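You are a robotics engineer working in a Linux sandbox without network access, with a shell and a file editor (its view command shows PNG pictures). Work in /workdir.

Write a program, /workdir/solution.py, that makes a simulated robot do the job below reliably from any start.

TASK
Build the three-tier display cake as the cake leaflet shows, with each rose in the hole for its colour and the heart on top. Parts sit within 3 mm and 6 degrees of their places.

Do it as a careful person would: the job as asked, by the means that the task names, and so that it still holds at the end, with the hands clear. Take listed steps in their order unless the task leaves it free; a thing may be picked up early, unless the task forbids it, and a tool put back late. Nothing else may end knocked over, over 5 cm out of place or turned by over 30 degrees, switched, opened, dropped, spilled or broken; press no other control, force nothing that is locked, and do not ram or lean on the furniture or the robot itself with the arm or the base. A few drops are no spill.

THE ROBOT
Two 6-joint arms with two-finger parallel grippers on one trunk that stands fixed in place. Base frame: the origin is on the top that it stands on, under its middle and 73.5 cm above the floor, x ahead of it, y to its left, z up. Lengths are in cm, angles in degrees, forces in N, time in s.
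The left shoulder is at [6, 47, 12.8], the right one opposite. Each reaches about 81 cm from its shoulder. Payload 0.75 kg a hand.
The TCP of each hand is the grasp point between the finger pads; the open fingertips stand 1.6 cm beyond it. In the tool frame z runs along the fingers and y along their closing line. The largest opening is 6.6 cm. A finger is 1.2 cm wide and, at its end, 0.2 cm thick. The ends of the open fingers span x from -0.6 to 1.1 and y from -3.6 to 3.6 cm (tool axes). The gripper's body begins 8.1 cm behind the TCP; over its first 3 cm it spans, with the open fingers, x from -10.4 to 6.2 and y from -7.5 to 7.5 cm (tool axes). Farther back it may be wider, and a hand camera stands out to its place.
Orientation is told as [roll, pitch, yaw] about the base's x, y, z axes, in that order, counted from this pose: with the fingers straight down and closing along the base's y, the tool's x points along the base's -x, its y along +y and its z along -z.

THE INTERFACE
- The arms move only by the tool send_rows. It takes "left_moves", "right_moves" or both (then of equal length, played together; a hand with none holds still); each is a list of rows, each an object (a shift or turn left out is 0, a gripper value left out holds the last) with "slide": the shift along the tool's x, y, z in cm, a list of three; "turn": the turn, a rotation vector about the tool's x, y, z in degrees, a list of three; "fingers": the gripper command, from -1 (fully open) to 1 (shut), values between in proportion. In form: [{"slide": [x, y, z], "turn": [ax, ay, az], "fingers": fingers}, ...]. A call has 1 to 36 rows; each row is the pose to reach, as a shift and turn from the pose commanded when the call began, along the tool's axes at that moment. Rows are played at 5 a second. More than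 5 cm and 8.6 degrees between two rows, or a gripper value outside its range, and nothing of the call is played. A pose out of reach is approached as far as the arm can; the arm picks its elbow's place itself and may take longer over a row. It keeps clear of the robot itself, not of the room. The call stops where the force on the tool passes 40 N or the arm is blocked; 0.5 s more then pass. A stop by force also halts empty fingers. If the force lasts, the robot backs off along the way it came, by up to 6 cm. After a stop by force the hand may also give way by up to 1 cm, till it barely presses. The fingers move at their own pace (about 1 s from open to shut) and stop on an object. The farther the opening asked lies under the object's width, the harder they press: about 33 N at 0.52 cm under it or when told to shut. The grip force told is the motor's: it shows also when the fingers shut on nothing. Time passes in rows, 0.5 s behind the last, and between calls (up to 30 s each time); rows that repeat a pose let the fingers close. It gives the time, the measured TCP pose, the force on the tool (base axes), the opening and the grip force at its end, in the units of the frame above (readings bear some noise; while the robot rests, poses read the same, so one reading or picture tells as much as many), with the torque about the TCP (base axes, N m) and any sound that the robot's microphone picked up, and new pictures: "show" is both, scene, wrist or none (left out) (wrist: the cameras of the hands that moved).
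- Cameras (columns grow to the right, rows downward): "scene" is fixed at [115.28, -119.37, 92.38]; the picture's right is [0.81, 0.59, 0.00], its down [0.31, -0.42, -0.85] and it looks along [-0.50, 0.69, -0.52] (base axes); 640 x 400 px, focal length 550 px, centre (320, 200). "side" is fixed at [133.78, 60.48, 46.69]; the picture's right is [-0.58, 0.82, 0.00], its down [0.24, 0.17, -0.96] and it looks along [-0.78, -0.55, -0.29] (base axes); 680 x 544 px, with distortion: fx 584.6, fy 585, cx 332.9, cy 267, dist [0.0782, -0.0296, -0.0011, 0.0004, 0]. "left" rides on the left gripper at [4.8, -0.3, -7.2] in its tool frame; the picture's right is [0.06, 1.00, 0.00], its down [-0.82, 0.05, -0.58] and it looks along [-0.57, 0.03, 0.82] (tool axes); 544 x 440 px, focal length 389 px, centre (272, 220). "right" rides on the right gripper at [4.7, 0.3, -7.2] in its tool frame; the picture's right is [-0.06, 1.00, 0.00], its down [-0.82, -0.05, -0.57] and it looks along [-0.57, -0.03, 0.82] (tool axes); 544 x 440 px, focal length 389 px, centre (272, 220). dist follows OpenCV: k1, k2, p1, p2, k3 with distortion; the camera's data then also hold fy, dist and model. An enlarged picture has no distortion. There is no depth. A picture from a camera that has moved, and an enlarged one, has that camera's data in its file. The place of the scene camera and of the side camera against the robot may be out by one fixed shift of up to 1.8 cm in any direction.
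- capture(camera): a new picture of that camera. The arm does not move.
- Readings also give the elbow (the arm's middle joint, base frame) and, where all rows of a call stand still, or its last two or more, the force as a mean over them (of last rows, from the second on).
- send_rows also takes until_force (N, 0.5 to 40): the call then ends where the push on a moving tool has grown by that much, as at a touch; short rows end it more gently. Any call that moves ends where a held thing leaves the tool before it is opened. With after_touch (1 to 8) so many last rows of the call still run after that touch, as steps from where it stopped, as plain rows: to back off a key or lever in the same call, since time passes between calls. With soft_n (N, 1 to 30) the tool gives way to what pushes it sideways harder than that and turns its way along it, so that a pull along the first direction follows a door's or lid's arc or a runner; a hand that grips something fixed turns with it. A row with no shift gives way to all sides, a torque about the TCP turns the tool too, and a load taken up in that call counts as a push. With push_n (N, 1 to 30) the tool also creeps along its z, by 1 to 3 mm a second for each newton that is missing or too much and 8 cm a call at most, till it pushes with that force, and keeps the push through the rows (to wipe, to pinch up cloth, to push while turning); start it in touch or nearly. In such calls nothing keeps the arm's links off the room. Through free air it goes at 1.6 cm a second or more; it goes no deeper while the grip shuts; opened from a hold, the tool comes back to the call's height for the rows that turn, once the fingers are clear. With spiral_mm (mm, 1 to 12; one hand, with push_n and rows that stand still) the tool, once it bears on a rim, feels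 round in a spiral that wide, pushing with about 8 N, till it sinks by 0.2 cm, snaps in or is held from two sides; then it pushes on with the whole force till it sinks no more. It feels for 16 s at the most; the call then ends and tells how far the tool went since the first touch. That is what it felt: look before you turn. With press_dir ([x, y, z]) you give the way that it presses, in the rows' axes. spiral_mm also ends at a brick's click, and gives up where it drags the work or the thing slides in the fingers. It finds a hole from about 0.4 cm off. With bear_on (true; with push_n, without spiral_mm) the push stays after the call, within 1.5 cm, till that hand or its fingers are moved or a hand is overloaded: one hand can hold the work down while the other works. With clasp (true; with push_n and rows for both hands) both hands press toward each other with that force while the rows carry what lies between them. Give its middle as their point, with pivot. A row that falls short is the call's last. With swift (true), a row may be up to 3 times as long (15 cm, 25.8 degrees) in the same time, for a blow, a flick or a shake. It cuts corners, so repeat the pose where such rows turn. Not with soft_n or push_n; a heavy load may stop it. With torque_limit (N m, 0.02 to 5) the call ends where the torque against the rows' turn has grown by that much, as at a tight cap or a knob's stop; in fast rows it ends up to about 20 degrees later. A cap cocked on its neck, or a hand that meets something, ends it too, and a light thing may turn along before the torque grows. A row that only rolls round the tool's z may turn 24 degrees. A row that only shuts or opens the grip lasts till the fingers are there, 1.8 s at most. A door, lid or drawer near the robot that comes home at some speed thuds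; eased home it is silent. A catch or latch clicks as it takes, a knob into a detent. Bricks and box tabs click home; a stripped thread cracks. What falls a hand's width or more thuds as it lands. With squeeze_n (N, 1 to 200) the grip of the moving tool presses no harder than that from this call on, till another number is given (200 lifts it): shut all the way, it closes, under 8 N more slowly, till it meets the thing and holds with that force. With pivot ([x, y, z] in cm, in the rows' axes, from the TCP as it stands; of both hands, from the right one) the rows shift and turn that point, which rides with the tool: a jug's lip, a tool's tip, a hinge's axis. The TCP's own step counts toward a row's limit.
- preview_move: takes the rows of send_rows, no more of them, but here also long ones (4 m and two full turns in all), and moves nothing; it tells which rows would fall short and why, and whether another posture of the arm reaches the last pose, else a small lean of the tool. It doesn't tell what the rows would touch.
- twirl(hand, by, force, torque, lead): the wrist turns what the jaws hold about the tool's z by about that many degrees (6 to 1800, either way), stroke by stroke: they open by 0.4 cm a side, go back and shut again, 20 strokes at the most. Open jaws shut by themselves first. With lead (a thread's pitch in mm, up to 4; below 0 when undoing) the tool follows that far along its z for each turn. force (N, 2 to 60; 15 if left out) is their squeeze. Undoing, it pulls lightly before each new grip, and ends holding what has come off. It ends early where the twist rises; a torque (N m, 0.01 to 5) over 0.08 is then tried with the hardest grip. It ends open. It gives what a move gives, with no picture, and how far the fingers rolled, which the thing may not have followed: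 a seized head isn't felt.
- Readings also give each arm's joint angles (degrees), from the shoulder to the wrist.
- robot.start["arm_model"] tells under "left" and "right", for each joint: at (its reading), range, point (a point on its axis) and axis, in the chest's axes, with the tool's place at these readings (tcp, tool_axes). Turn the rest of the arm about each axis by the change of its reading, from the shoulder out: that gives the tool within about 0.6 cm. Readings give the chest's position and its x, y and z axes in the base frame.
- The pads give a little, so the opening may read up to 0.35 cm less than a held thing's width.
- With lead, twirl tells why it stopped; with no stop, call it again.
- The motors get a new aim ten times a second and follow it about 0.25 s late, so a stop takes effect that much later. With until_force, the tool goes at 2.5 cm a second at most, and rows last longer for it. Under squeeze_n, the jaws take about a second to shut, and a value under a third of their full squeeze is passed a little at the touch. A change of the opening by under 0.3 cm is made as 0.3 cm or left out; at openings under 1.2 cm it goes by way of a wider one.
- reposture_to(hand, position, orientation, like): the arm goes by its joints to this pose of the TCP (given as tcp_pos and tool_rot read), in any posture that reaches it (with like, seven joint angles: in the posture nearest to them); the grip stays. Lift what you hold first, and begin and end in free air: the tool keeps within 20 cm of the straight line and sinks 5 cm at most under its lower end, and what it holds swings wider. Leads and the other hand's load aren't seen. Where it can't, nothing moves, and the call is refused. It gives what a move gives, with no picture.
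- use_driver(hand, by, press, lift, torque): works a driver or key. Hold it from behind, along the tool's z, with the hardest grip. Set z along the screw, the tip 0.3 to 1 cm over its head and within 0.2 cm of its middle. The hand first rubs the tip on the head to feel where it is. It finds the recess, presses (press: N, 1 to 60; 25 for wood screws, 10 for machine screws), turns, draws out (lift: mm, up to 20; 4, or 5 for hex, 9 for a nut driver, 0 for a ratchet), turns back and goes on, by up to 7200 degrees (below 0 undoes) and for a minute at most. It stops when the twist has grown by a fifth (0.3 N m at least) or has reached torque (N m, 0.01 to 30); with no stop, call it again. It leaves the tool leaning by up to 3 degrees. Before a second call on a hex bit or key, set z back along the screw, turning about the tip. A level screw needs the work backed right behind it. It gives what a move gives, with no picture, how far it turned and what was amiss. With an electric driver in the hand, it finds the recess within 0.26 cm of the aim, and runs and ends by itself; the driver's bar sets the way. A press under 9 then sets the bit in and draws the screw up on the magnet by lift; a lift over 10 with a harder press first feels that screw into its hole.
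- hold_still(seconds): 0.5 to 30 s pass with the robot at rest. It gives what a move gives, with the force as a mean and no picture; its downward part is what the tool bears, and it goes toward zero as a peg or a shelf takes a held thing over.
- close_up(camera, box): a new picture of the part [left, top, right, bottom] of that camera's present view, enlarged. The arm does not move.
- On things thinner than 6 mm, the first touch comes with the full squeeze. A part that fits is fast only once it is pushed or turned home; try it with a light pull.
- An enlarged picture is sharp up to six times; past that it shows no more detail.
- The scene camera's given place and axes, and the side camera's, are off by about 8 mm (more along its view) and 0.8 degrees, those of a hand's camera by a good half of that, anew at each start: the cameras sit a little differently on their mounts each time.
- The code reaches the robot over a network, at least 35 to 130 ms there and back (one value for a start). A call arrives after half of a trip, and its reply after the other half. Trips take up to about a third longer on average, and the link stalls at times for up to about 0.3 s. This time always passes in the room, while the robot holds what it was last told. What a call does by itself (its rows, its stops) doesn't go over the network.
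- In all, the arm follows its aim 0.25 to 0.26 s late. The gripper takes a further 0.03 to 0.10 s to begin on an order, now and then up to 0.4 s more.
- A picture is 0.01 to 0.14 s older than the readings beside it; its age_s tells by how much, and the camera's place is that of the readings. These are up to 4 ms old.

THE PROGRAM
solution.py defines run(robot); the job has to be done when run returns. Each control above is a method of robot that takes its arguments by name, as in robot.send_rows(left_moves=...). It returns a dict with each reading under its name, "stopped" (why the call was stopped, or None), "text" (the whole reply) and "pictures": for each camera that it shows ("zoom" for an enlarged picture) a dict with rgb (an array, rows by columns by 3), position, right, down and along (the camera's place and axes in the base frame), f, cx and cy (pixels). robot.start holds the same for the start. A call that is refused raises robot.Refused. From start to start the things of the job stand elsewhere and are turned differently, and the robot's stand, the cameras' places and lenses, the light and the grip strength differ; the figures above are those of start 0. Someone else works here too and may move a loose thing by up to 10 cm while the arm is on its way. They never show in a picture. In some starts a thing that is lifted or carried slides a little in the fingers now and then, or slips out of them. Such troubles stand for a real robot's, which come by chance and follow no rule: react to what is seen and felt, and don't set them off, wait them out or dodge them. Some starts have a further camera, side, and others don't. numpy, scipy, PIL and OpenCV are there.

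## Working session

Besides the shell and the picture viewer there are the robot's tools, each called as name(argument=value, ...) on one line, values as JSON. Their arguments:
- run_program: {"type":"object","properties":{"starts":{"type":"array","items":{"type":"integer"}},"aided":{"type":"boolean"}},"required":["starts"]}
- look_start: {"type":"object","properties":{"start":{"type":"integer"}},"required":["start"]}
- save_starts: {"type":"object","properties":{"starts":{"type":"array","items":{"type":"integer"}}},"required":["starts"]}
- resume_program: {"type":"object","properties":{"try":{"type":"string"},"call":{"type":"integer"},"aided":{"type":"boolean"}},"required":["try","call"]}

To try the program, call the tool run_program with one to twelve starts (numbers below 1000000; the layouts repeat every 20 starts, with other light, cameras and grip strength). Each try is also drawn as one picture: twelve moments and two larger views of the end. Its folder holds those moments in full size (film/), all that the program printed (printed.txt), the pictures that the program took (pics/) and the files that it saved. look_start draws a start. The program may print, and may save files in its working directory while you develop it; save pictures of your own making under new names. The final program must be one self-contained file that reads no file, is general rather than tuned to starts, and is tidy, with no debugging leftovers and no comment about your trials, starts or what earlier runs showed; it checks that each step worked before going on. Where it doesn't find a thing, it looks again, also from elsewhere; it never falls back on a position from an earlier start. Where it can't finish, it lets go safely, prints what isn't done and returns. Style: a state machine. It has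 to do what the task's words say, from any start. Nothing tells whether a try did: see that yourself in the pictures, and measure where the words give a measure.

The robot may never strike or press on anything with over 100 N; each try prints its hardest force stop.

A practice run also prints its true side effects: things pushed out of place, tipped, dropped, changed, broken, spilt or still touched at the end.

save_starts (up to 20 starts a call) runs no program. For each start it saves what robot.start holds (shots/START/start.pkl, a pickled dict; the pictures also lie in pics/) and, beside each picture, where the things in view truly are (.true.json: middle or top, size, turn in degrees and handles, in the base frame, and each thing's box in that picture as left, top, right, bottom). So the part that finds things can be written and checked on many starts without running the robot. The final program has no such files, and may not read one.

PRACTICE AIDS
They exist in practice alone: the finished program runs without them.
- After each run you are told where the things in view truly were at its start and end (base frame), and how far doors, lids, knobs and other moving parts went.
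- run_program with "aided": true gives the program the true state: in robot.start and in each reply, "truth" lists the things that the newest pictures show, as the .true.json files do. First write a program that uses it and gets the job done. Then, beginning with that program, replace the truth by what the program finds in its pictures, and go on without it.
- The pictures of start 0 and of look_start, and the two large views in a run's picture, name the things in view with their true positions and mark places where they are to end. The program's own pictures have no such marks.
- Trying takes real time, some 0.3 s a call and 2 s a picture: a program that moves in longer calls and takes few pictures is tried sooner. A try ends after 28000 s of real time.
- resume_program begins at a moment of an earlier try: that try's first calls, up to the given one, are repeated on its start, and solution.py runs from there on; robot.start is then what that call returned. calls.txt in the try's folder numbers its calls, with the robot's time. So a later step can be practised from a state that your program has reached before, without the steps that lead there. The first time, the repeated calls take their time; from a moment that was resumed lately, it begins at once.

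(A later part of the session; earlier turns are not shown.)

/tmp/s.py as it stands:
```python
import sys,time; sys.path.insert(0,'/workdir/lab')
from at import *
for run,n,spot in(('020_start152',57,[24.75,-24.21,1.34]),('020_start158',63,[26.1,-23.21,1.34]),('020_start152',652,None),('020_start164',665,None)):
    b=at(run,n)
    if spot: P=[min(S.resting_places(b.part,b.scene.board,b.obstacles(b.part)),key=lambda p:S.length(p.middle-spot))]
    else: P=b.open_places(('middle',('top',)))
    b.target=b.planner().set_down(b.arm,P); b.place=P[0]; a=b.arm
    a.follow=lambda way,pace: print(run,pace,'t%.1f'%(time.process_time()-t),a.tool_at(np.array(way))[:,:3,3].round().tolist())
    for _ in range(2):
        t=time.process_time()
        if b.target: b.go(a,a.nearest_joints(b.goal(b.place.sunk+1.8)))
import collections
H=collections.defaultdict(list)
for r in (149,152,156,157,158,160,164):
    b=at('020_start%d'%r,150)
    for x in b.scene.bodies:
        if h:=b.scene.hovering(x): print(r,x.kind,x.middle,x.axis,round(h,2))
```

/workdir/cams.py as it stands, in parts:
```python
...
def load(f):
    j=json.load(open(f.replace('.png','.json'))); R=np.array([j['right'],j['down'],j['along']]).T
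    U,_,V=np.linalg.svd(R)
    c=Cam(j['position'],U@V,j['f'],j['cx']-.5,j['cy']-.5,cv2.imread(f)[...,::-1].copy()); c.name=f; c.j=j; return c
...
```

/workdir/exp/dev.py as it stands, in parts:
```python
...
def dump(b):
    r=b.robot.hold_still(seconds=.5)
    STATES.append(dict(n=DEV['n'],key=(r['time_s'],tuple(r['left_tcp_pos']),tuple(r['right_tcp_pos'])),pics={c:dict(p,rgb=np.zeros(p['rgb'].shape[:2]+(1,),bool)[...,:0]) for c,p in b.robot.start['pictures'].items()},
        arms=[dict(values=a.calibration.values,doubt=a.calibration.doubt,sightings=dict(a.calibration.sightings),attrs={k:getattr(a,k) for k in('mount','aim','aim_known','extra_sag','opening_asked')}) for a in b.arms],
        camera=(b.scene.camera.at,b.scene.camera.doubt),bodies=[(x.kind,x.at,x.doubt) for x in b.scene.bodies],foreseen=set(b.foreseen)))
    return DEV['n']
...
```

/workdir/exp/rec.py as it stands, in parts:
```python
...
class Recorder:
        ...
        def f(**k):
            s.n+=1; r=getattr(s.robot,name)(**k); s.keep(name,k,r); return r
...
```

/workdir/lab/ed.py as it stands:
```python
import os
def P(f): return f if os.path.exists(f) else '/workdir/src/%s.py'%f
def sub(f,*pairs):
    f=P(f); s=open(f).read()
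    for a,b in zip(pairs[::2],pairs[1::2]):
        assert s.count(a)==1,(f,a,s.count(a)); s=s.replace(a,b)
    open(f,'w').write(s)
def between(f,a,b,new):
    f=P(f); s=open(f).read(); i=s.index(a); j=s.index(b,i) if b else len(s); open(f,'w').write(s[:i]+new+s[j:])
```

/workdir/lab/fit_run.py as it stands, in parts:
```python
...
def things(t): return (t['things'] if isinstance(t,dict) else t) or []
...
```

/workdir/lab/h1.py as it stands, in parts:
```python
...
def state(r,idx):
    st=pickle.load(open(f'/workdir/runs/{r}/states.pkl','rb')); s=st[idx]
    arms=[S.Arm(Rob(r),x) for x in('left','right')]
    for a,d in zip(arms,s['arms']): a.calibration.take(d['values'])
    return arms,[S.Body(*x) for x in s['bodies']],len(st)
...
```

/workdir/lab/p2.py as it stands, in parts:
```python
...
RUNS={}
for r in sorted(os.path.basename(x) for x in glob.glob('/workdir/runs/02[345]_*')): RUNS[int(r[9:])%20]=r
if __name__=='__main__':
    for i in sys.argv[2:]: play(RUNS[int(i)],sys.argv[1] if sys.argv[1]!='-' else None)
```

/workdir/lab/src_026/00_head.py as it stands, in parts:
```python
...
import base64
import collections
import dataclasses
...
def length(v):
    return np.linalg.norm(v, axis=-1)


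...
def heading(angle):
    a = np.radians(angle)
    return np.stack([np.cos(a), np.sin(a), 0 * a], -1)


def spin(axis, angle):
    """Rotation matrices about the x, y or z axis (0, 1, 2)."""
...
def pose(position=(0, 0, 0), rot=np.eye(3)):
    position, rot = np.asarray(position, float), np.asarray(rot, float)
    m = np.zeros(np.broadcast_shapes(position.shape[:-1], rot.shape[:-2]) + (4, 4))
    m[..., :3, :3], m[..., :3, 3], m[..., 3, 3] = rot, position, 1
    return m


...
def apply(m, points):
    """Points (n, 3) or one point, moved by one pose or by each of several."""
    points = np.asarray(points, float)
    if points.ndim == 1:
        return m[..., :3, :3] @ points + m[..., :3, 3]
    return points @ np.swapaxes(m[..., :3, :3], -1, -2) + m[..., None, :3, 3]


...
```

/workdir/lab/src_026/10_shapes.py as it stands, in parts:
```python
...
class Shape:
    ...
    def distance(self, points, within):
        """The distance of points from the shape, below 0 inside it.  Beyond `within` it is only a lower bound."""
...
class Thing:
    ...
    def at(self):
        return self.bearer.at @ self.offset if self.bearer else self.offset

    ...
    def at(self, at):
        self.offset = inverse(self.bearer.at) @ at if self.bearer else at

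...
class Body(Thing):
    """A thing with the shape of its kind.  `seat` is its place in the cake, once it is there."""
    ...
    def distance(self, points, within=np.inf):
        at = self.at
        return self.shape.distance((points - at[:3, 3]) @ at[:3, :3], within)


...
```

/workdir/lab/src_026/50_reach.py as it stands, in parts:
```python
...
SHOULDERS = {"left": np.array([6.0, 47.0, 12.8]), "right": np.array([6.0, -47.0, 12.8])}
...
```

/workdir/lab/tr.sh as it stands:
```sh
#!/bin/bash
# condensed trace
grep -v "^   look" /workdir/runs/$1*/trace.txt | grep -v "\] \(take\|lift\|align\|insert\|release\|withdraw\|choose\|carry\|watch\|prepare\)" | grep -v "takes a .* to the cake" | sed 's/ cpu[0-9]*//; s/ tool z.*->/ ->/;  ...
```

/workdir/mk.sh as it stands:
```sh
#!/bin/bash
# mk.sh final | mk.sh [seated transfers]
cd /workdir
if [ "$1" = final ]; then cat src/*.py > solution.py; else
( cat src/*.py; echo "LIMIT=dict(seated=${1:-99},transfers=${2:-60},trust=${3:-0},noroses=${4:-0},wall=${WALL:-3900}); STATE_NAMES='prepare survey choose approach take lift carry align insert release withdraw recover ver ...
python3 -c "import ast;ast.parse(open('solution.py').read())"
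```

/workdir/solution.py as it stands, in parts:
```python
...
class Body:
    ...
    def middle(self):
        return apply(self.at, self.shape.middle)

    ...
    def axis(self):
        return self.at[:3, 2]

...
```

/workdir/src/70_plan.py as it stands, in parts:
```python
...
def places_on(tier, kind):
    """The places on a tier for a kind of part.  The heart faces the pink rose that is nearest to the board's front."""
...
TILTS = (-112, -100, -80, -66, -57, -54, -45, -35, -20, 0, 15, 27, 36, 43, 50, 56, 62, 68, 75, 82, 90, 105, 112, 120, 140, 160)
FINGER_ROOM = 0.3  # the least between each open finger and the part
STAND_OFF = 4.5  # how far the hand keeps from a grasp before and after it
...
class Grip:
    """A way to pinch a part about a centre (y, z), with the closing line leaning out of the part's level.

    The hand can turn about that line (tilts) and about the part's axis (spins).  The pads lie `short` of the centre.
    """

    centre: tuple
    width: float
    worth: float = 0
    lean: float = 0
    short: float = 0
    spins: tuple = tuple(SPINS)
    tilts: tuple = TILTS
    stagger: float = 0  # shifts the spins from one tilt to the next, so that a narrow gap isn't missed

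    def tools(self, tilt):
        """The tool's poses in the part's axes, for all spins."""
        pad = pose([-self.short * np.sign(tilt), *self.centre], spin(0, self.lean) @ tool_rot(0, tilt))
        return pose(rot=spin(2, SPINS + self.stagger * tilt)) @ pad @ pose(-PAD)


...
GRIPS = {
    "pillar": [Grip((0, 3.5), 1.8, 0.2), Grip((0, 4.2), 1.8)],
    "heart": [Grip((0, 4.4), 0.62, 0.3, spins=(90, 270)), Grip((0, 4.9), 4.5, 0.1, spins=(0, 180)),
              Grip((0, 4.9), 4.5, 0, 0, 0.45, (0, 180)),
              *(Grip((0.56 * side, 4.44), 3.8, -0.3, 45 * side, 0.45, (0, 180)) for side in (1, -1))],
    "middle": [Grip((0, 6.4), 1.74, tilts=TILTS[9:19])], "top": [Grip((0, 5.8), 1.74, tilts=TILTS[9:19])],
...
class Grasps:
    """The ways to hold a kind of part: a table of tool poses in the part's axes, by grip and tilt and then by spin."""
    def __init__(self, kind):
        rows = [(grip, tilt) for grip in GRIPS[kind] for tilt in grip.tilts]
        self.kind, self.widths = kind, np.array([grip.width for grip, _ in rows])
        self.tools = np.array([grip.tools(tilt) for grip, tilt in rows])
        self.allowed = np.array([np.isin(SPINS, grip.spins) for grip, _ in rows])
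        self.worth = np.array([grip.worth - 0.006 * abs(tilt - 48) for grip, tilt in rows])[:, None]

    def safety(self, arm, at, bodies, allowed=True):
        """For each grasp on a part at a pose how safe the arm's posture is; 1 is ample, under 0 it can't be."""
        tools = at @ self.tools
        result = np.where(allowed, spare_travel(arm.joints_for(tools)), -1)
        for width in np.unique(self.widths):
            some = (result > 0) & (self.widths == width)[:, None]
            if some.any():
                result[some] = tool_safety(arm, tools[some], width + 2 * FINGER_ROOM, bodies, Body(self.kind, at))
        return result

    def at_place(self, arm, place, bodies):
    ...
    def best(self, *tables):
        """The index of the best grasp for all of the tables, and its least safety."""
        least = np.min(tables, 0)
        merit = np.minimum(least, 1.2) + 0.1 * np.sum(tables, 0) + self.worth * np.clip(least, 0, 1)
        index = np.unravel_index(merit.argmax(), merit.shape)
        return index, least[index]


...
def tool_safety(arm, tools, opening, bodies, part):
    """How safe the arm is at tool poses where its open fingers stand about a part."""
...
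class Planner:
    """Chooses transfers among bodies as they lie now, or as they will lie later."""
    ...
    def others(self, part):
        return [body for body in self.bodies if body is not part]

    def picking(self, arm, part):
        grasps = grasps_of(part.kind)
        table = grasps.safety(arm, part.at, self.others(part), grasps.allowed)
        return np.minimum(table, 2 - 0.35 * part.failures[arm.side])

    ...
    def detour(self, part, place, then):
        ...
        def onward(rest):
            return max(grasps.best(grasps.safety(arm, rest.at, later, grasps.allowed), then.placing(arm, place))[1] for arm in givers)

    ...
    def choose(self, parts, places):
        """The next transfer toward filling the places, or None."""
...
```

```bash
cd /workdir/lab; for s in 310 313 314 315 316 319 322 323; do echo "== $s"; ./tr.sh 028_start$s 135 | grep -v "MISSED\|verify\|finish\|is built\|t2[0-9]\] survey\|better spot" | head -24; grep "yaw" ../runs/028_start$s/trace.txt | tail -1 | sed 's/.*to target/   last:/'; done
```

```text
== 310

[42 t71] approach pink [ 50.83 -24.03 2.28] axis [0.87 0.5 0.07] -> [ 62.74 -16.51 2.29] safety 0.56 w 2.6
[46 t79] approach yellow [ 40.5 -13.9 3.08] axis [-0.02 -0.04 -1. ] -> [40.56 7.49 2.29] safety 0.67 w 2.6
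[50 t93] approach yellow [ 40.47 -13.9 3.05] axis [-0.02 -0.03 -1. ] -> [40.56 7.49 2.29] safety 0.67 w 2.6
[114 t182] approach pillar [ 65.9 -19.28 4.49] axis [-0.02 -0.01 1. ] -> [57.22 -5.19 5.21] safety 2.00 w 1.8
[431 t610] approach heart [69.4 25.14 1.61] axis [-0.94 0.34 -0.03] -> [33.77 27.9 1.07] safety 0.64 w 3.8
[506 t725] approach pillar [ 43.42 -43.93 0.95] axis [ 0.01 -1. -0. ] -> [51.27 -2.52 14.26] safety 1.23 w 1.8
The pillar doesn't go in. OK
[556 t785] approach yellow [48.33 45.27 1.02] axis [ 0.35 -0.91 0.21] -> [58.36 -0.79 14.44] safety 1.11 w 2.6
[561 t796] approach yellow [48.39 45.17 0.83] axis [ 0.27 -0.85 0.45] -> [58.36 -0.79 14.44] safety 1.14 w 2.6
[649 t901] approach yellow [ 70.48 -11.5 1.82] axis [-0.01 0.03 1. ] -> [52.85 -6.14 14.42] safety 1.03 w 2.6
[751 t1039] approach heart [69.52 25.21 1.53] axis [-0.92 0.38 0.06] -> [55.65 21.91 1.24] safety 1.38 w 3.8
   last: [ 0.01 -0.06  0.02] tilt 0.2 yaw -2.2
== 313

[47 t85] approach heart [62.68 28.63 1.9 ] axis [ 0.16 -0.98 -0.09] -> [41.82 29.58 2.27] safety 1.07 w 4.5
[135 t202] approach pillar [ 52.45 -17.51 4.48] axis [0. 0.01 1. ] -> [38.85 -0.9 5.2 ] safety 2.00 w 1.8
The pillar doesn't go in. OK
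[208 t281] approach red [ 39.72 -22.33 2.54] axis [0.68 0.03 0.73] -> [47.28 5.74 5.34] safety 1.45 w 2.6
The red rose doesn't go in. OK
[746 t977] approach heart [44.39 31.11 1.81] axis [ 0.86 0.5 -0.12] -> [43.46 -0.68 25.05] safety 1.10 w 4.5
 REFIT heart d 0.59 13 fit 0.27 -> 0.41 0.6 [749, 750]
   last: [0.03 0.02 0.01] tilt 0.3 yaw 1.8
== 314

[44 t77] approach yellow [ 27.85 -32.04 1.83] axis [-0.03 0.01 -1. ] -> [ 29.24 -32.17 1.09] safety 0.66 w 2.6
[49 t94] approach yellow [ 27.85 -32.05 1.86] axis [-0.01 -0.01 -1. ] -> [ 29.24 -32.17 1.09] safety 0.74 w 2.6
[79 t149] approach heart [59.33 15.8 1.86] axis [-0.34 -0.93 -0.11] -> [49.86 32.16 2.27] safety 0.76 w 3.8
[301 t461] approach red [ 53.63 -15.48 2.98] axis [-0.01 -0.03 1. ] -> [38.65 1.68 5.31] safety 1.90 w 2.6
The pillar has to be found anew. OK
[338 t513] survey
[386 t586] approach pink [62.33 5.71 3.03] axis [-0.03 0. 1. ] -> [42.49 8.25 5.32] safety 1.90 w 2.6
[459 t689] approach pillar [64.64 -5.65 4.52] axis [-0. -0. 1.] -> [47.71 4.24 14.31] safety 1.94 w 1.8
   last: [-0.03 -0.03 -0.  ] tilt 0.1 yaw -0.0
== 315

[222 t301] approach pink [61.79 27.36 3.08] axis [0.02 0. 1. ] -> [52.31 2.31 5.34] safety 1.90 w 2.6
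[401 t531] approach pillar [ 32.07 -29.95 3.26] axis [0.02 0.03 1. ] -> [55.86 -3.25 14.31] safety 2.00 w 1.8
   last: [0.01 0.06 0.05] tilt 0.3 yaw 0.2
== 316

[44 t79] approach red [ 42.21 -15.73 3.01] axis [-0.01 0.02 -1. ] -> [ 29.41 -19.52 1.09] safety 0.52 w 2.6
[48 t91] approach red [ 42.2 -15.71 3.03] axis [-0.01 0.01 -1. ] -> [ 29.41 -19.52 1.09] safety 0.63 w 2.6
 REFIT red d 2.53 154 fit 0.00 -> 0.55 0.5 [73, 74]
[75 t130] approach heart [66.37 34.34 1.92] axis [ 0.69 -0.71 -0.1 ] -> [29.49 33.77 1.07] safety 1.15 w 4.5
[257 t366] approach pink [68.64 27.85 2.88] axis [-0.06 -0.03 1. ] -> [55.63 0.41 5.36] safety 1.34 w 2.6
 REFIT pink d 6.04 174 fit 0.00 -> 0.66 0.3 [260, 261]
[262 t381] approach red [ 29.73 -16.14 1.22] axis [0.72 0.69 0.1 ] -> [51.82 -6.17 5.34] safety 1.29 w 2.6
[309 t442] approach red [50.76 38.34 3. ] axis [ 0.03 -0.08 1. ] -> [51.85 6.94 5.36] safety 1.90 w 2.6
 REFIT pink d 0.97 132 fit 0.05 -> 0.61 0.4 [313, 314] OK
   last: [-0.01 -0.08  0.13] tilt 0.1 yaw -0.3
== 319

[44 t78] approach red [ 47.8 -43.38 1.87] axis [-0. 0. -1.] -> [ 26.16 -38.71 1.09] safety 0.80 w 2.6
 REFIT red d 2.92 164 fit 0.00 -> 0.62 0.5 [71, 72]
[73 t131] approach heart [61.41 4.08 1.88] axis [-0.83 -0.54 -0.09] -> [50.66 30.63 1.24] safety 0.63 w 3.8
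[78 t147] approach heart [61.42 4.1 1.87] axis [-0.83 -0.54 -0.11] -> [50.66 30.63 1.24] safety 0.41 w 3.8
[184 t286] approach pillar [ 59.17 -17.87 4.49] axis [-0. -0. 1.] -> [38.57 -2.84 5.19] safety 2.00 w 1.8
[222 t336] approach pink [ 62.78 -13.77 3. ] axis [0.01 0.02 1. ] -> [50.78 -2.85 5.35] safety 1.48 w 2.6
   last: [0.04 0.04 0.01] tilt 0.8 yaw -0.1
== 322

[44 t76] approach pink [66.94 -3.55 2.98] axis [0. 0.03 1. ] -> [40.42 -9.18 2.29] safety 0.10 w 2.6
[48 t92] approach pink [66.95 -3.57 2.98] axis [-0. 0.01 1. ] -> [40.42 -9.18 2.29] safety 0.11 w 2.6
In state take: something holds the right hand up
[58 t111] recover
[62 t115] approach pink [66.96 -3.56 2.97] axis [-0. 0.01 1. ] -> [ 45.34 -17.61 2.29] safety 0.12 w 2.6
The pink rose has to be found anew.
[94 t160] survey
[272 t387] approach red [ 50.12 -24.53 3.01] axis [0. 0.01 1. ] -> [56.84 -6.44 5.34] safety 1.32 w 2.6
[304 t429] approach red [68.71 25.2 1.81] axis [0.03 0.11 0.99] -> [55.46 6.66 5.35] safety 1.89 w 2.6
The yellow rose has to be found anew. OK
[337 t472] survey
[415 t567] approach yellow [ 50.74 -15.82 2.98] axis [ 0.01 -0.01 1. ] -> [ 46.34 -16.61 2.29] safety 0.88 w 2.6
[481 t674] approach pillar [ 38.04 -38.57 3.28] axis [-0.01 -0.03 1. ] -> [53.52 2.26 14.31] safety 1.59 w 1.8
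[656 t906] approach yellow [ 45.22 -15.01 2.37] axis [-0.43 0.9 0.06] -> [ 41.34 -12.61 2.29] safety 0.75 w 2.6
[759 t1065] approach heart [60.56 16.44 1.87] axis [ 0.65 -0.75 -0.15] -> [39.39 13.98 2.27] safety 0.77 w 4.5
   last: [-0.05 -0.09 -0.  ] tilt 0.7 yaw -0.3
== 323

[137 t203] approach pink [63.76 41.11 1.75] axis [-0.59 0.18 0.79] -> [65.7 0.11 5.36] safety 0.81 w 2.6
 REFIT pink d 0.54 34 fit 0.38 -> 0.73 0.5 [142, 143]
[144 t229] approach pink [ 57.78 -40.6 0.89] axis [-0.74 0.47 0.49] -> [65.67 0.16 5.36] safety 0.79 w 2.6
The pink rose doesn't go in. OK
[660 t920] approach yellow [ 70.17 -25.33 1.78] axis [0.03 0.04 1. ] -> [62.53 0.17 14.44] safety 0.56 w 2.6
[665 t931] approach yellow [ 70.16 -25.35 1.78] axis [0.04 0.04 1. ] -> [62.5 0.16 14.44] safety 0.56 w 2.6
   last: [-0.01  0.04  0.11] tilt 1.9 yaw -1.8
```

```bash
cd /workdir/lab; cat > mvd.py <<'E'
from h1 import *
# jumps of things far from both hands, from the truth in the logs
for r in sorted(os.path.basename(x) for x in glob.glob('/workdir/runs/02[0-58]_*')):
    try: L=pickle.load(open(f'/workdir/runs/{r}/log.pkl','rb'))
    except Exception: continue
    T0=things(L[0].get('truth'))
    if not T0: continue
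    start=[(t['name'],np.array(t['centre'])) for t in T0]; seen=[]
    touched=[]
    for d in L:
        hands=[np.array(d[s+'_tcp_pos']) for s in('left','right') if s+'_tcp_pos' in d]
        touched+=[h for h in hands if h[2]<9]
        for t in things(d.get('truth')):
            c=np.array(t['centre'])
            if c[2]<5.2 and all(n!=t['name'] or S.length(c-p)>2.5 for n,p in start+seen) and all(S.length((c-h)[:2])>6 for h in touched[-40:]):
                seen.append((t['name'],c)); p=min((p for n,p in start if n==t['name']),key=lambda p:S.length(p-c),default=c*0)
                if S.length(p-c)<11: print(r,d['n'],t['name'],p,'->',c,'d %.1f'%S.length(p-c),'tilt',t['tilt'])
E
python3 mvd.py | head -50
```

```text
020_start142 138 pink rose [68. -1.  3.] -> [65.2  2.6  3. ] d 4.6 tilt 177
020_start142 385 red rose [69.5 27.7  1.8] -> [73.9 23.4  2.1] d 6.2 tilt 137
020_start149 426 middle tier [40.7 23.4  4.9] -> [40.  28.7  4.9] d 5.3 tilt 0
020_start152 288 pink rose [ 32.6 -18.2   3. ] -> [ 35.6 -11.4   2.4] d 7.5 tilt 85
020_start158 335 red rose [ 59.6 -15.9   3. ] -> [ 54.2 -15.7   2.4] d 5.4 tilt 85
023_start221 288 pink rose [57.4 28.8  3. ] -> [61.4 33.3  3.1] d 6.0 tilt 163
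023_start239 215 red rose [ 32.7 -37.7   3. ] -> [ 25.6 -36.4   1.1] d 7.5 tilt 85
024_start234 315 yellow rose [ 29.1 -31.2   1.8] -> [ 31.4 -29.3   1.1] d 3.1 tilt 85
024_start235 263 pink rose [61.6 28.   3. ] -> [58.1 32.8  2.9] d 5.9 tilt 121
024_start243 41 bottom tier [57.4  0.5  4.1] -> [51.6 -1.4  4.1] d 6.1 tilt 0
025_start259 250 red rose [ 32.7 -37.7   3. ] -> [ 25.6 -36.4   1.2] d 7.4 tilt 85
028_start316 319 pink rose [68.1 29.8  3. ] -> [63.6 34.   2.2] d 6.2 tilt 62
028_start319 195 red rose [ 32.7 -37.7   3. ] -> [ 28.5 -36.4   1.2] d 4.8 tilt 85
028_start322 300 pink rose [ 43.8 -22.9   2.6] -> [ 42.8 -15.6   2.4] d 7.4 tilt 85
```

```bash
cd /workdir/lab; (python3 h5.py yellow 1 200 > /tmp/pa.txt 2>&1; python3 h5.py pink 3 200 > /tmp/pc.txt 2>&1) & python3 h5.py pillar 2 400 > /tmp/pb.txt 2>&1; wait; for f in a c b; do wc -l /tmp/p$f.txt; grep -c " [RL][0-9]" /tmp/p$f.txt; grep -c NONE /tmp/p$f.txt; grep "NONE\|Error" /tmp/p$f.txt | head -14; done
```

```text
114 /tmp/pa.txt
42
2
8 [64.  3.  2.] rel [15.  6.] [-0.7 -0.7] pick -0.0 NONE(any -0.0) t0
2 [67.  5.  2.] rel [13.  3.] [0.8 0.7] pick -0.0 NONE(any -0.0) t0
148 /tmp/pc.txt
37
4
16 [62.  2.  2.] rel [13.  1.] [-0.9  0.4] pick -0.0 NONE(any -0.0) t0
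8 [61. -4.  2.] rel [12. -1.] [-0.9  0.3] pick -0.0 NONE(any -0.0) t0
10 [65. -7.  2.] rel [13. -6.] [-0.3  1. ] pick -0.0 NONE(any -0.0) t0
8 [69. -3.  1.] rel [20.  0.] [ 0.7 -0.7] pick -0.0 NONE(any -0.1) t0
496 /tmp/pb.txt
121
38
8 [69.  3.  1.] rel [20.  6.] [ 1.  -0.2] pick -0.0 NONE(any -0.3) t0
1 [47. 12.  2.] rel [ 1. 12.] [-1.  0.] pick -0.0 NONE(any -0.0) t0
4 [58. -1.  2.] rel [15.  0.] [-1.   0.1] pick -0.0 NONE(any -0.0) t0
9 [70.  0.  1.] rel [26. -3.] [0.3 0.9] pick -0.1 NONE(any -0.2) t0
16 [65.  4.  2.] rel [16.  3.] [-0.7 -0.7] pick -0.0 NONE(any -0.0) t0
4 [ 54. -21.   2.] rel [ 10. -20.] [0.8 0.6] pick -0.0 NONE(any -0.1) t0
3 [33.  6.  1.] rel [-25.   9.] [-0.9  0.5] pick -0.0 NONE(any -0.0) t0
17 [68.  2.  2.] rel [20. -0.] [-1.  -0.3] pick -0.0 NONE(any -0.0) t0
3 [32.  9.  1.] rel [-26.  12.] [ 1.  -0.3] pick -0.0 NONE(any -0.0) t0
0 [28. 15.  1.] rel [-20.  17.] [ 1.  -0.2] pick -0.0 NONE(any -0.0) t0
14 [67. -0.  2.] rel [20. -2.] [0.6 0.8] pick -0.1 NONE(any -0.1) t0
4 [64. -4.  2.] rel [21. -3.] [ 0.9 -0.4] pick -0.0 NONE(any -0.1) t0
10 [ 65. -11.   2.] rel [ 13. -10.] [ 1.  -0.2] pick -0.0 NONE(any -0.1) t0
8 [68. 13.  1.] rel [19. 16.] [-0.2 -1. ] pick -0.0 NONE(any -0.1) t0
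```

```bash
cd /workdir/lab; cat > h6.py <<'E'
from p2 import *
def seat(B):
    for tier,kinds in S.LEAFLET_STEPS:
        T={b.kind:b for b in B if b.kind=='bottom' or b.kind in S.TIER_TOP and b.seat}
        for k in kinds:
            for p in S.places_on(T[tier],k):
                b=min((b for b in B if b.kind==k),key=lambda b:S.length(b.at[:3,3]-p.middle)); b.seat=p; b.at=p.at; b.step=S.LEAFLET_STEPS.index((tier,kinds))
LAST={'pillar':3,'pink':1,'red':1,'yellow':4,'heart':6}
def world(L,cache={}):
    if L not in cache:
        arms,B,n=state(RUNS[L],-1); seat(B); cache[L]=arms,B,state(RUNS[L],0)[1]
    return cache[L]
if __name__=='__main__':
  rng=np.random.default_rng(int(sys.argv[1])); T0=time.time(); res=[]; cnt=collections.Counter() if 'collections' in dir() else S.collections.Counter()
  while time.time()-T0<float(sys.argv[2]):
    L=int(rng.integers(20)); arms,BF,B0=world(L)
    c=[b for b in B0 if b.kind in S.SMALL_PARTS]; h0=c[rng.integers(len(c))]; kind=h0.kind; step=rng.integers(LAST[kind]+1)
    B=[b for b in BF if getattr(b,'step',-1)<step]; h=S.Body(kind,h0.at)
    rest=S.pose(S.LYING[kind][1]*S.UP,S.spin(1,S.LYING[kind][0]))@S.pose(-h.shape.middle)@S.pose(rot=S.spin(2,180*rng.integers(2)))
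    for tries in range(30):
        p=h0.middle*[1,1,0]+rng.uniform(4,9)*S.heading(rng.uniform(0,360)); ang=rng.uniform(0,360)
        for z in(0,1.2):
            h.at=S.pose(p+z*S.UP,S.spin(2,ang))@rest
            d=min(b.distance(S.apply(h.at,h.shape.corners),3).min() for b in B)
            if d>-.45: break
        if d>-.45 and (z==0 or d<0.2) and min(b.distance(S.apply(h.at,h.shape.corners),3).min() for b in B[1:])>0 and B[0].distance(S.apply(h.at,h.shape.corners)+.5*S.UP,3).min()>0 and p[0]<74: break
    else: continue
    P=S.Planner(arms,B[0],B+[h,S.Table]); a=sorted(arms,key=lambda a:S.length(a.shoulder-p))
    pk=P.picking(a[0],h).max(); pk=pk if pk>.3 else max(pk,P.picking(a[1],h).max())
    cnt[kind]+=1
    if pk<.3: res.append((L,step,kind,h.at,pk))
  pickle.dump((cnt,res),open('/tmp/h6_%s.pkl'%sys.argv[1],'wb'))
E
python3 h6.py 1 300 & python3 h6.py 2 300; wait; python3 - <<'E'
import pickle,collections,numpy as np
c=collections.Counter();R=[]
for i in(1,2):
    a,b=pickle.load(open(f'/tmp/h6_{i}.pkl','rb')); c+=a; R+=b
print(c,sum(c.values()))
print('none',collections.Counter(r[2] for r in R if r[4]<.02),'low',collections.Counter(r[2] for r in R if r[4]>=.02))
for r in [r for r in R if r[4]<.02][:40]: print(r[0],r[1],r[2],(r[3][:3,3]+3*r[3][:3,2]).round(),r[3][:2,2].round(1))
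E
```

```text
Counter({'pillar': 6349, 'pink': 3156, 'yellow': 3121, 'red': 3080, 'heart': 1050}) 16756
none Counter({'pillar': 480, 'pink': 122, 'yellow': 64, 'heart': 63, 'red': 17}) low Counter({'pillar': 235, 'yellow': 69, 'pink': 39, 'red': 19, 'heart': 13})
13 4 yellow [67. -8.  1.] [ 0.5 -0.9]
17 3 pillar [66.  2.  2.] [0.9 0.4]
9 0 pillar [ 36. -16.   2.] [-0.9 -0.5]
7 3 pillar [ 30. -19.   1.] [ 0.8 -0.6]
8 3 pillar [ 41. -35.   2.] [ 0.5 -0.9]
14 0 pillar [74. -6.  1.] [-1.   0.2]
17 4 yellow [72. -2.  1.] [ 0.2 -1. ]
17 3 pillar [61.  3.  2.] [-0.2  1. ]
10 0 pillar [ 58. -18.   2.] [1.  0.1]
17 2 yellow [65. -1.  3.] [ 0.8 -0.6]
17 0 pillar [70.  1.  2.] [-1.   0.2]
2 1 pink [75.  4.  1.] [0.7 0.7]
3 3 pillar [31. -7.  1.] [ 1.  -0.2]
2 1 pink [68.  2.  3.] [-0.8 -0.6]
18 3 yellow [71. -4.  1.] [-1.  -0.1]
2 1 pink [74.  5.  1.] [0.2 1. ]
16 2 pillar [ 64. -25.   2.] [ 0.2 -1. ]
2 0 pillar [ 71. -20.   1.] [ 0.4 -0.9]
12 0 yellow [65. -4.  1.] [ 0.6 -0.8]
17 3 pillar [ 44. -27.   2.] [0. 1.]
18 6 heart [60.  1.  2.] [-1.  -0.1]
2 1 pink [72.  4.  1.] [-0.7 -0.7]
0 2 pillar [ 44. -34.   2.] [0.8 0.6]
17 1 pillar [ 57. -21.   2.] [ 0.2 -1. ]
7 0 pillar [ 42. -36.   2.] [-0.4 -0.9]
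15 2 pillar [ 43. -35.   2.] [0.1 1. ]
19 2 pillar [ 47. -30.   2.] [0.2 1. ]
0 1 pillar [ 48. -18.   2.] [0.5 0.9]
19 4 heart [69.  1.  1.] [-0.8  0.5]
5 1 pillar [ 67. -17.   1.] [ 0.3 -0.9]
9 0 pink [68.  1.  1.] [ 0.6 -0.8]
14 2 pillar [ 38. -20.   2.] [0. 1.]
1 1 pillar [ 72. -12.   1.] [-0.2  1. ]
17 0 pillar [69.  1.  2.] [ 0.4 -0.9]
13 0 pink [68. -6.  1.] [ 0.9 -0.5]
14 1 pillar [66. -0.  2.] [ 1.  -0.2]
19 3 pillar [ 52. -21.   2.] [ 0.3 -1. ]
10 2 yellow [70. -2.  1.] [0.4 0.9]
3 2 pillar [ 69. -16.   2.] [ 0.3 -1. ]
4 2 heart [70.  3.  1.] [ 0.8 -0.6]
```

```bash
cd /workdir/lab; cat > h7.py <<'E'
from h6 import *
import cv2
R=[]
for i in(1,2): R+=pickle.load(open(f'/tmp/h6_{i}.pkl','rb'))[1]
R=[r for r in R if r[4]<.02]
if __name__=='__main__':
  pickle.dump(R,open('hard.pkl','wb'))
  im=np.full((560,1100,3),255,np.uint8); px=lambda p:(int(550+p[1]*10),int((p[0]-22)*10))
  C={'pillar':(0,0,0),'heart':(0,0,255),'pink':(200,100,255),'red':(0,0,150),'yellow':(0,180,200)}; c=S.collections.Counter()
  for L,step,kind,at,pk in R:
    b=S.Body(kind,at); far=min(S.length((b.middle-s)[:2]) for s in S.SHOULDERS.values())
    c[kind if kind in('pillar','heart') else 'rose','>78' if far>78 else '>75' if far>75 else '>70' if far>70 else 'near']+=1
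    cv2.arrowedLine(im,px(b.middle-b.axis*.8),px(b.middle+b.axis*.8),C[kind],1,tipLength=.3)
  for s in S.SHOULDERS.values():
    for r in(70,75,78): cv2.circle(im,px(s),r*10,(200,200,200),1)
  cv2.imwrite('/workdir/v/a.png',im); print(sorted(c.items()))
E
python3 h7.py
```

```text
[(('heart', '>70'), 12), (('heart', '>75'), 20), (('heart', '>78'), 15), (('heart', 'near'), 16), (('pillar', '>70'), 105), (('pillar', '>75'), 29), (('pillar', '>78'), 17), (('pillar', 'near'), 329), (('rose', '>70'), 36), (('rose', '>75'), 54), (('rose', '>78'), 88), (('rose', 'near'), 25)]
```

View /workdir/v/a.png

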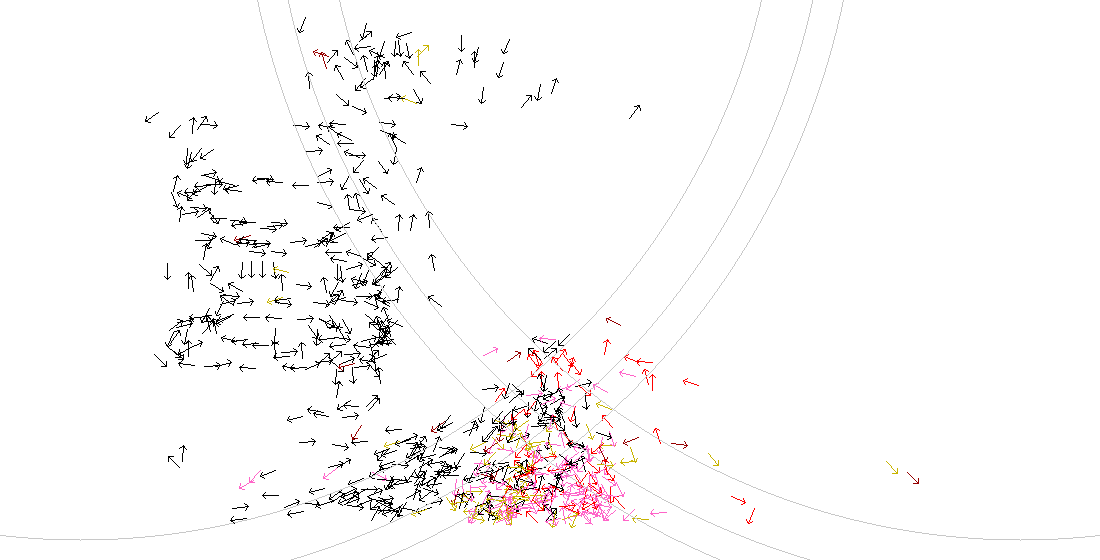

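```bash
cd /workdir/lab; cat > h8.py <<'E'
from h6 import *
R=pickle.load(open('hard.pkl','rb'))
G=S.Grip
C={'pillar':{'tight':[G((0,3.85),1.5,0,0,.45)],'spigot':[G((0,1.0),1.15,0,0,.45)],'l20':[G((0,3.85),2.1,0,l,.3) for l in(20,-20)],'l35':[G((0,3.85),2.9,0,l,.3) for l in(35,-35)],'l50':[G((0,3.85),4.4,0,l,.3) for l in(50,-50)]},
 'heart':{'l20':[G((0,4.8),4.5,0,l,.45,(0,180)) for l in(20,-20)],'l65':[G((0.5*np.sign(l),4.3),4.0,0,l,.45,(0,180)) for l in(60,-60)],'pin':[G((0,2.0),1.45,0,0,.3)]}}
kind=sys.argv[1]; out=[]
for L,step,k,at,pk in R:
    if k!=kind: continue
    arms,BF,B0=world(L); B=[b for b in BF if getattr(b,'step',-1)<step]+[S.Table]; row=[]
    for name,gr in C[kind].items():
        S.GRIPS[kind]=gr; T=S.Grasps(kind); row.append(max(T.safety(a,at,B,T.allowed).max() for a in arms))
    m=S.Body(k,at).middle
    out.append(row+[min(S.length((m-s)[:2]) for s in S.SHOULDERS.values())])
out=np.array(out)
for nm,o in(('near',out[out[:,-1]<70,:-1]),('far',out[out[:,-1]>=70,:-1])):
    print(kind,nm,len(o),list(C[kind]),'>0.02',(o>.02).sum(0),'cum',(np.maximum.accumulate(o,1)>.02).sum(0),'>0.3',(o>.3).sum(0),'cum',(np.maximum.accumulate(o,1)>.3).sum(0))
E
python3 h8.py pillar & python3 h8.py heart; wait
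```

```text
heart near 16 ['l20', 'l65', 'pin'] >0.02 [ 1  8 16] cum [ 1  9 16] >0.3 [ 1  7 14] cum [ 1  8 14]
heart far 47 ['l20', 'l65', 'pin'] >0.02 [ 4 10 16] cum [ 4 13 19] >0.3 [1 8 7] cum [ 1  9 13]
pillar near 329 ['tight', 'spigot', 'l20', 'l35', 'l50'] >0.02 [223 311 146 201 263] cum [223 318 319 321 325] >0.3 [165 300  82 135 233] cum [165 304 305 308 314]
pillar far 151 ['tight', 'spigot', 'l20', 'l35', 'l50'] >0.02 [115 114 108 107 108] cum [115 127 129 133 134] >0.3 [93 96 76 77 97] cum [ 93 109 114 116 120]
```

```bash
cd /workdir/lab; python3 - <<'E'
from ed import *
between('h8.py',"C={","kind=sys",'''E=(-112,-100,-90,90,105,120,140,160)
C={'pillar':{'tight':[G((0,3.85),1.5,0,0,.4)],'spigot':[G((0,.85),1.15,0,0,.3,tilts=E)],'spigot2':[G((0,.85),1.15,0,0,.3,tilts=(-160,-140,-125,112,130,150))],'cap':[G((0,5.7),2.0,0,0,.4)],'l50':[G((0,3.85),4.4,0,l,.3) for l in(50,-50)]},
 'heart':{'pin':[G((0,1.8),1.45,0,0,.3,tilts=E)],'pin2':[G((0,1.8),1.45,0,0,.3,tilts=(-80,-66,56,68,75))],'l65':[G((0.5*np.sign(l),4.3),4.0,0,l,.45,(0,180)) for l in(60,-60)]}}
''')
E
python3 h8.py pillar & python3 h8.py heart; wait
```

```text
heart near 16 ['pin', 'pin2', 'l65'] >0.02 [16 11  8] cum [16 16 16] >0.3 [ 9 11  7] cum [ 9 15 16]
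heart far 47 ['pin', 'pin2', 'l65'] >0.02 [10  5 10] cum [10 12 15] >0.3 [4 2 8] cum [ 4  5 11]
pillar near 329 ['tight', 'spigot', 'spigot2', 'cap', 'l50'] >0.02 [214 292 259 245 263] cum [214 309 321 325 327] >0.3 [140 277 236 214 233] cum [140 291 299 318 320]
pillar far 151 ['tight', 'spigot', 'spigot2', 'cap', 'l50'] >0.02 [115  98  74  90 108] cum [115 124 124 129 133] >0.3 [92 80 56 70 97] cum [ 92 105 107 112 120]
```

```bash
cd /workdir/lab; python3 - <<'E'
from ed import *
sub('70_plan','''    stagger: float = 0  # shifts the spins from one tilt to the next, so that a narrow gap isn't missed
''','''    stagger: float = 0  # shifts the spins from one tilt to the next, so that a narrow gap isn't missed
    trust: float = 1  # scales the safety, so that a weak hold is used only where there is no room for a better one
''',
'''FINGER_ROOM = 0.3 ''','''FOOT_TILTS = (-160, -140, -112, -100, -90, 90, 105, 120, 140, 160)
FINGER_ROOM = 0.3 ''',
'''    "pillar": [Grip((0, 3.5), 1.8, 0.2), Grip((0, 4.2), 1.8)],
''','''    "pillar": [Grip((0, 3.5), 1.8, 0.2), Grip((0, 4.2), 1.8), Grip((0, 3.85), 1.5, short=0.4, trust=0.3),
               Grip((0, 5.65), 2.0, short=0.4, trust=0.15), Grip((0, 0.85), 1.15, short=0.3, tilts=FOOT_TILTS, trust=0.2)],
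''','''              Grip((0, 4.9), 4.5, 0, 0, 0.45, (0, 180)),
''','''              Grip((0, 4.9), 4.5, 0, 0, 0.45, (0, 180)), Grip((0, 1.85), 1.45, short=0.3, tilts=FOOT_TILTS, trust=0.15),
''','''        self.worth = np.array(''','''        self.trust = np.array([grip.trust for grip, _ in rows])[:, None]
        self.worth = np.array(''','''                result[some] = tool_safety(arm, tools[some], width + 2 * FINGER_ROOM, bodies, Body(self.kind, at))
        return result
''','''                result[some] = tool_safety(arm, tools[some], width + 2 * FINGER_ROOM, bodies, Body(self.kind, at))
        return result * self.trust
''')
E
cat > h9.py <<'E'
from h6 import *
R=pickle.load(open('hard.pkl','rb')); R=[r for r in R if r[2] in('pillar','heart')]
np.random.default_rng(0).shuffle(R); T0=time.time()
for L,step,k,at,pk in R[int(sys.argv[1])::2]:
    if time.time()-T0>float(sys.argv[2]): break
    arms,BF,B0=world(L); step=LAST[k] if step or k=='heart' else 0; h=S.Body(k,at); B=[b for b in BF if getattr(b,'step',-1)<step]+[h]
    place=[b for b in BF if getattr(b,'step',-1)==step][0].seat; out=[]; t0=time.time(); m=h.middle
    for n in range(4):
        P=S.Planner(arms,B[0],B+[S.Table]); t=P.choose([h],[place])
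        if t is None: out.append('NONE pick %.2f'%max(P.picking(a,h).max() for a in arms)); break
        out.append('%s%.2f(w%.2f)'%('' if t.place.final else 'R' if t.place.sunk else 'L',t.safety,t.width)); h.at=t.place.at
        if t.place.final: break
    print(L,k,m.round(),*out,'t%d'%(time.time()-t0),flush=True)
E
python3 h9.py 0 300 > /tmp/pa.txt & python3 h9.py 1 300 > /tmp/pb.txt; wait; cat /tmp/pa.txt /tmp/pb.txt | head -50
```

```text
0 pillar [ 72. -18.   1.] R0.18(w1.50) 2.00(w1.80) t3
18 pillar [69.  2.  1.] L0.04(w2.00) 1.41(w1.80) t7
4 pillar [ 46. -21.   2.] L0.40(w1.15) 0.71(w1.80) t7
13 pillar [60. -1.  2.] L0.16(w1.50) 0.79(w1.80) t13
15 pillar [ 43. -36.   2.] L0.40(w1.15) 1.24(w1.80) t6
8 heart [60. 10.  2.] L0.07(w1.45) 1.15(w4.50) t9
14 pillar [70. -3.  2.] NONE pick -0.00 t0
4 pillar [ 50. -27.   2.] L0.37(w1.15) L1.12(w1.80) 1.12(w1.80) t8
18 pillar [ 57. -25.   2.] L0.26(w1.15) 0.71(w1.80) t6
8 pillar [ 41. -35.   2.] 0.30(w2.00) t6
0 pillar [ 48. -18.   2.] L0.21(w1.15) 0.92(w1.80) t5
4 pillar [ 45. -21.   2.] L0.40(w1.15) 0.71(w1.80) t7
0 pillar [ 52. -30.   2.] 0.28(w1.50) t5
14 pillar [68. -1.  2.] R0.11(w2.00) 2.00(w1.80) t4
1 pillar [ 68. -38.   1.] 0.22(w1.50) t7
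5 pillar [ 70. -13.   1.] 0.29(w1.50) t6
9 pillar [ 27. -17.   1.] R0.09(w2.00) 2.00(w1.80) t13
14 heart [60. 10.  2.] L0.05(w1.45) 1.15(w4.50) t8
0 pillar [ 46. -34.   2.] L0.40(w1.15) 0.92(w1.80) t5
17 pillar [ 30. -24.   1.] L0.21(w1.15) 0.91(w1.80) t5
8 pillar [ 50. -18.   2.] L0.39(w1.15) L1.34(w1.80) 1.40(w1.80) t6
7 pillar [64. -4.  2.] 0.08(w1.50) t13
17 pillar [ 52. -32.   2.] L0.16(w1.50) 1.18(w1.80) t5
4 pillar [ 54. -24.   2.] L0.24(w1.50) 0.71(w1.80) t6
3 pillar [ 73. -16.   1.] L0.09(w1.15) L1.25(w1.80) 1.40(w1.80) t8
3 pillar [ 69. -16.   2.] 0.18(w1.50) t6
0 pillar [ 58. -17.   2.] L0.40(w1.15) 0.92(w1.80) t4
14 pillar [69. -3.  2.] NONE pick 0.01 t4
14 pillar [62. -1.  2.] L0.10(w1.50) 1.42(w1.80) t5
9 pillar [ 35. -16.   2.] 0.29(w2.00) t13
14 pillar [61. -4.  2.] L0.19(w1.50) 1.42(w1.80) t4
17 pillar [ 55. -17.   2.] 0.14(w2.00) t4
0 pillar [ 73. -17.   1.] 0.27(w1.50) t4
11 pillar [ 71. -18.   1.] 0.24(w1.50) t5
15 pillar [ 37. -24.   2.] R0.15(w1.50) 2.00(w1.80) t6
9 pillar [27. -7.  1.] 0.29(w2.00) t13
12 pillar [ 70. -15.   1.] 0.06(w1.50) t5
4 heart [58. -1.  2.] L0.04(w1.45) 0.83(w3.80) t9
19 pillar [ 47. -29.   2.] L0.12(w1.50) 0.71(w1.80) t5
4 heart [61. -5.  2.] L0.09(w1.45) L1.07(w4.50) 1.14(w4.50) t8
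4 heart [71.  1.  1.] NONE pick -0.01 t0
4 heart [70.  3.  1.] NONE pick -0.01 t0
11 pillar [56.  1.  2.] 0.18(w1.50) t13
14 pillar [67.  3.  2.] L0.09(w1.50) 1.14(w1.80) t8
6 pillar [ 46. -22.   2.] L0.19(w1.15) 0.71(w1.80) t6
11 pillar [70. -2.  1.] L0.04(w1.15) 1.07(w1.80) t5
17 pillar [ 52. -17.   2.] L0.30(w1.15) 0.91(w1.80) t5
8 pillar [ 25. -25.   1.] 0.30(w2.00) t5
0 pillar [ 54. -32.   2.] 0.17(w2.00) t4
13 pillar [ 49. -30.   2.] L0.40(w1.15) L1.08(w1.80) 1.20(w1.80) t10
```

```bash
cd /workdir/lab; python3 - <<'E'
from ed import *
sub('70_plan','''        return result * self.trust
''','''        return result

    def at_rest(self, arm, at, bodies):
        """For each grasp how safely the part can be picked up from a pose."""
        return self.safety(arm, at, bodies, self.allowed) * self.trust
''','''        grasps = grasps_of(part.kind)
        table = grasps.safety(arm, part.at, self.others(part), grasps.allowed)
''','''        table = grasps_of(part.kind).at_rest(arm, part.at, self.others(part))
''','grasps.best(grasps.safety(arm, rest.at, later, grasps.allowed), then','grasps.best(grasps.at_rest(arm, rest.at, later), then')
E
python3 h9.py 0 120 > /tmp/pa.txt & python3 h9.py 1 120 > /tmp/pb.txt; wait; cat /tmp/pa.txt /tmp/pb.txt | head -24; cat /tmp/pa.txt /tmp/pb.txt | wc -l;  cat /tmp/pa.txt /tmp/pb.txt | grep -c NONE
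cat > ../exp/weak.py <<'E'

# test: the first hold on every lying pillar and heart is a weak one
_picking=Planner.picking; WEAK={}
def picking(s,arm,part):
    t=_picking(s,arm,part)
    if part.kind in('pillar','heart') and abs(part.axis[2])<.5:
        key=min(WEAK,key=lambda k:length(part.middle-k),default=None)
        if DEV['b'].visits['approach']==0 and (key is None or length(part.middle-key)>1.5):
            key=tuple(part.middle); WEAK[key]=1.45 if part.kind=='heart' else (1.5,1.15,2.0)[(len(WEAK)+int(part.middle[0]*100))%3]
        if key is not None and length(part.middle-key)<1.5:
            G=grasps_of(part.kind); w=np.where(G.widths[:,None]==WEAK[key],t,-1)
            if w.max()>.03 or t.max()<=0 or True: return w
    return t
Planner.picking=picking
E
cd ..; WALL=3000 ./mk.sh 99 24 0 1; cat exp/weak.py >> solution.py
```

```text
0 pillar [ 72. -18.   1.] 0.18(w1.50) t2
18 pillar [69.  2.  1.] 0.04(w2.00) t0
4 pillar [ 46. -21.   2.] L0.40(w1.15) 1.40(w1.80) t3
13 pillar [60. -1.  2.] 0.03(w1.50) t4
15 pillar [ 43. -36.   2.] L0.40(w1.15) 1.09(w1.80) t1
8 heart [60. 10.  2.] 0.07(w1.45) t10
14 pillar [70. -3.  2.] NONE pick -0.00 t0
4 pillar [ 50. -27.   2.] L0.37(w1.15) 1.12(w1.80) t2
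18 pillar [ 57. -25.   2.] L0.40(w1.15) 1.55(w1.80) t7
8 pillar [ 41. -35.   2.] 0.30(w2.00) t0
0 pillar [ 48. -18.   2.] 0.07(w2.00) t3
4 pillar [ 45. -21.   2.] L0.40(w1.15) 1.40(w1.80) t3
0 pillar [ 52. -30.   2.] 0.28(w1.50) t3
14 pillar [68. -1.  2.] R0.11(w2.00) 2.00(w1.80) t0
1 pillar [ 68. -38.   1.] 0.22(w1.50) t2
5 pillar [ 70. -13.   1.] 0.26(w1.50) t0
9 pillar [ 27. -17.   1.] 0.10(w2.00) t0
14 heart [60. 10.  2.] L0.05(w1.45) 1.15(w4.50) t10
0 pillar [ 46. -34.   2.] L0.40(w1.15) 1.20(w1.80) t3
17 pillar [ 30. -24.   1.] 0.13(w2.00) t7
8 pillar [ 50. -18.   2.] L0.39(w1.15) 1.13(w1.80) t1
7 pillar [64. -4.  2.] L0.29(w1.50) 1.40(w1.80) t5
17 pillar [ 52. -32.   2.] L0.40(w1.15) 1.18(w1.80) t3
4 pillar [ 54. -24.   2.] 0.03(w2.00) t3
68
7
```

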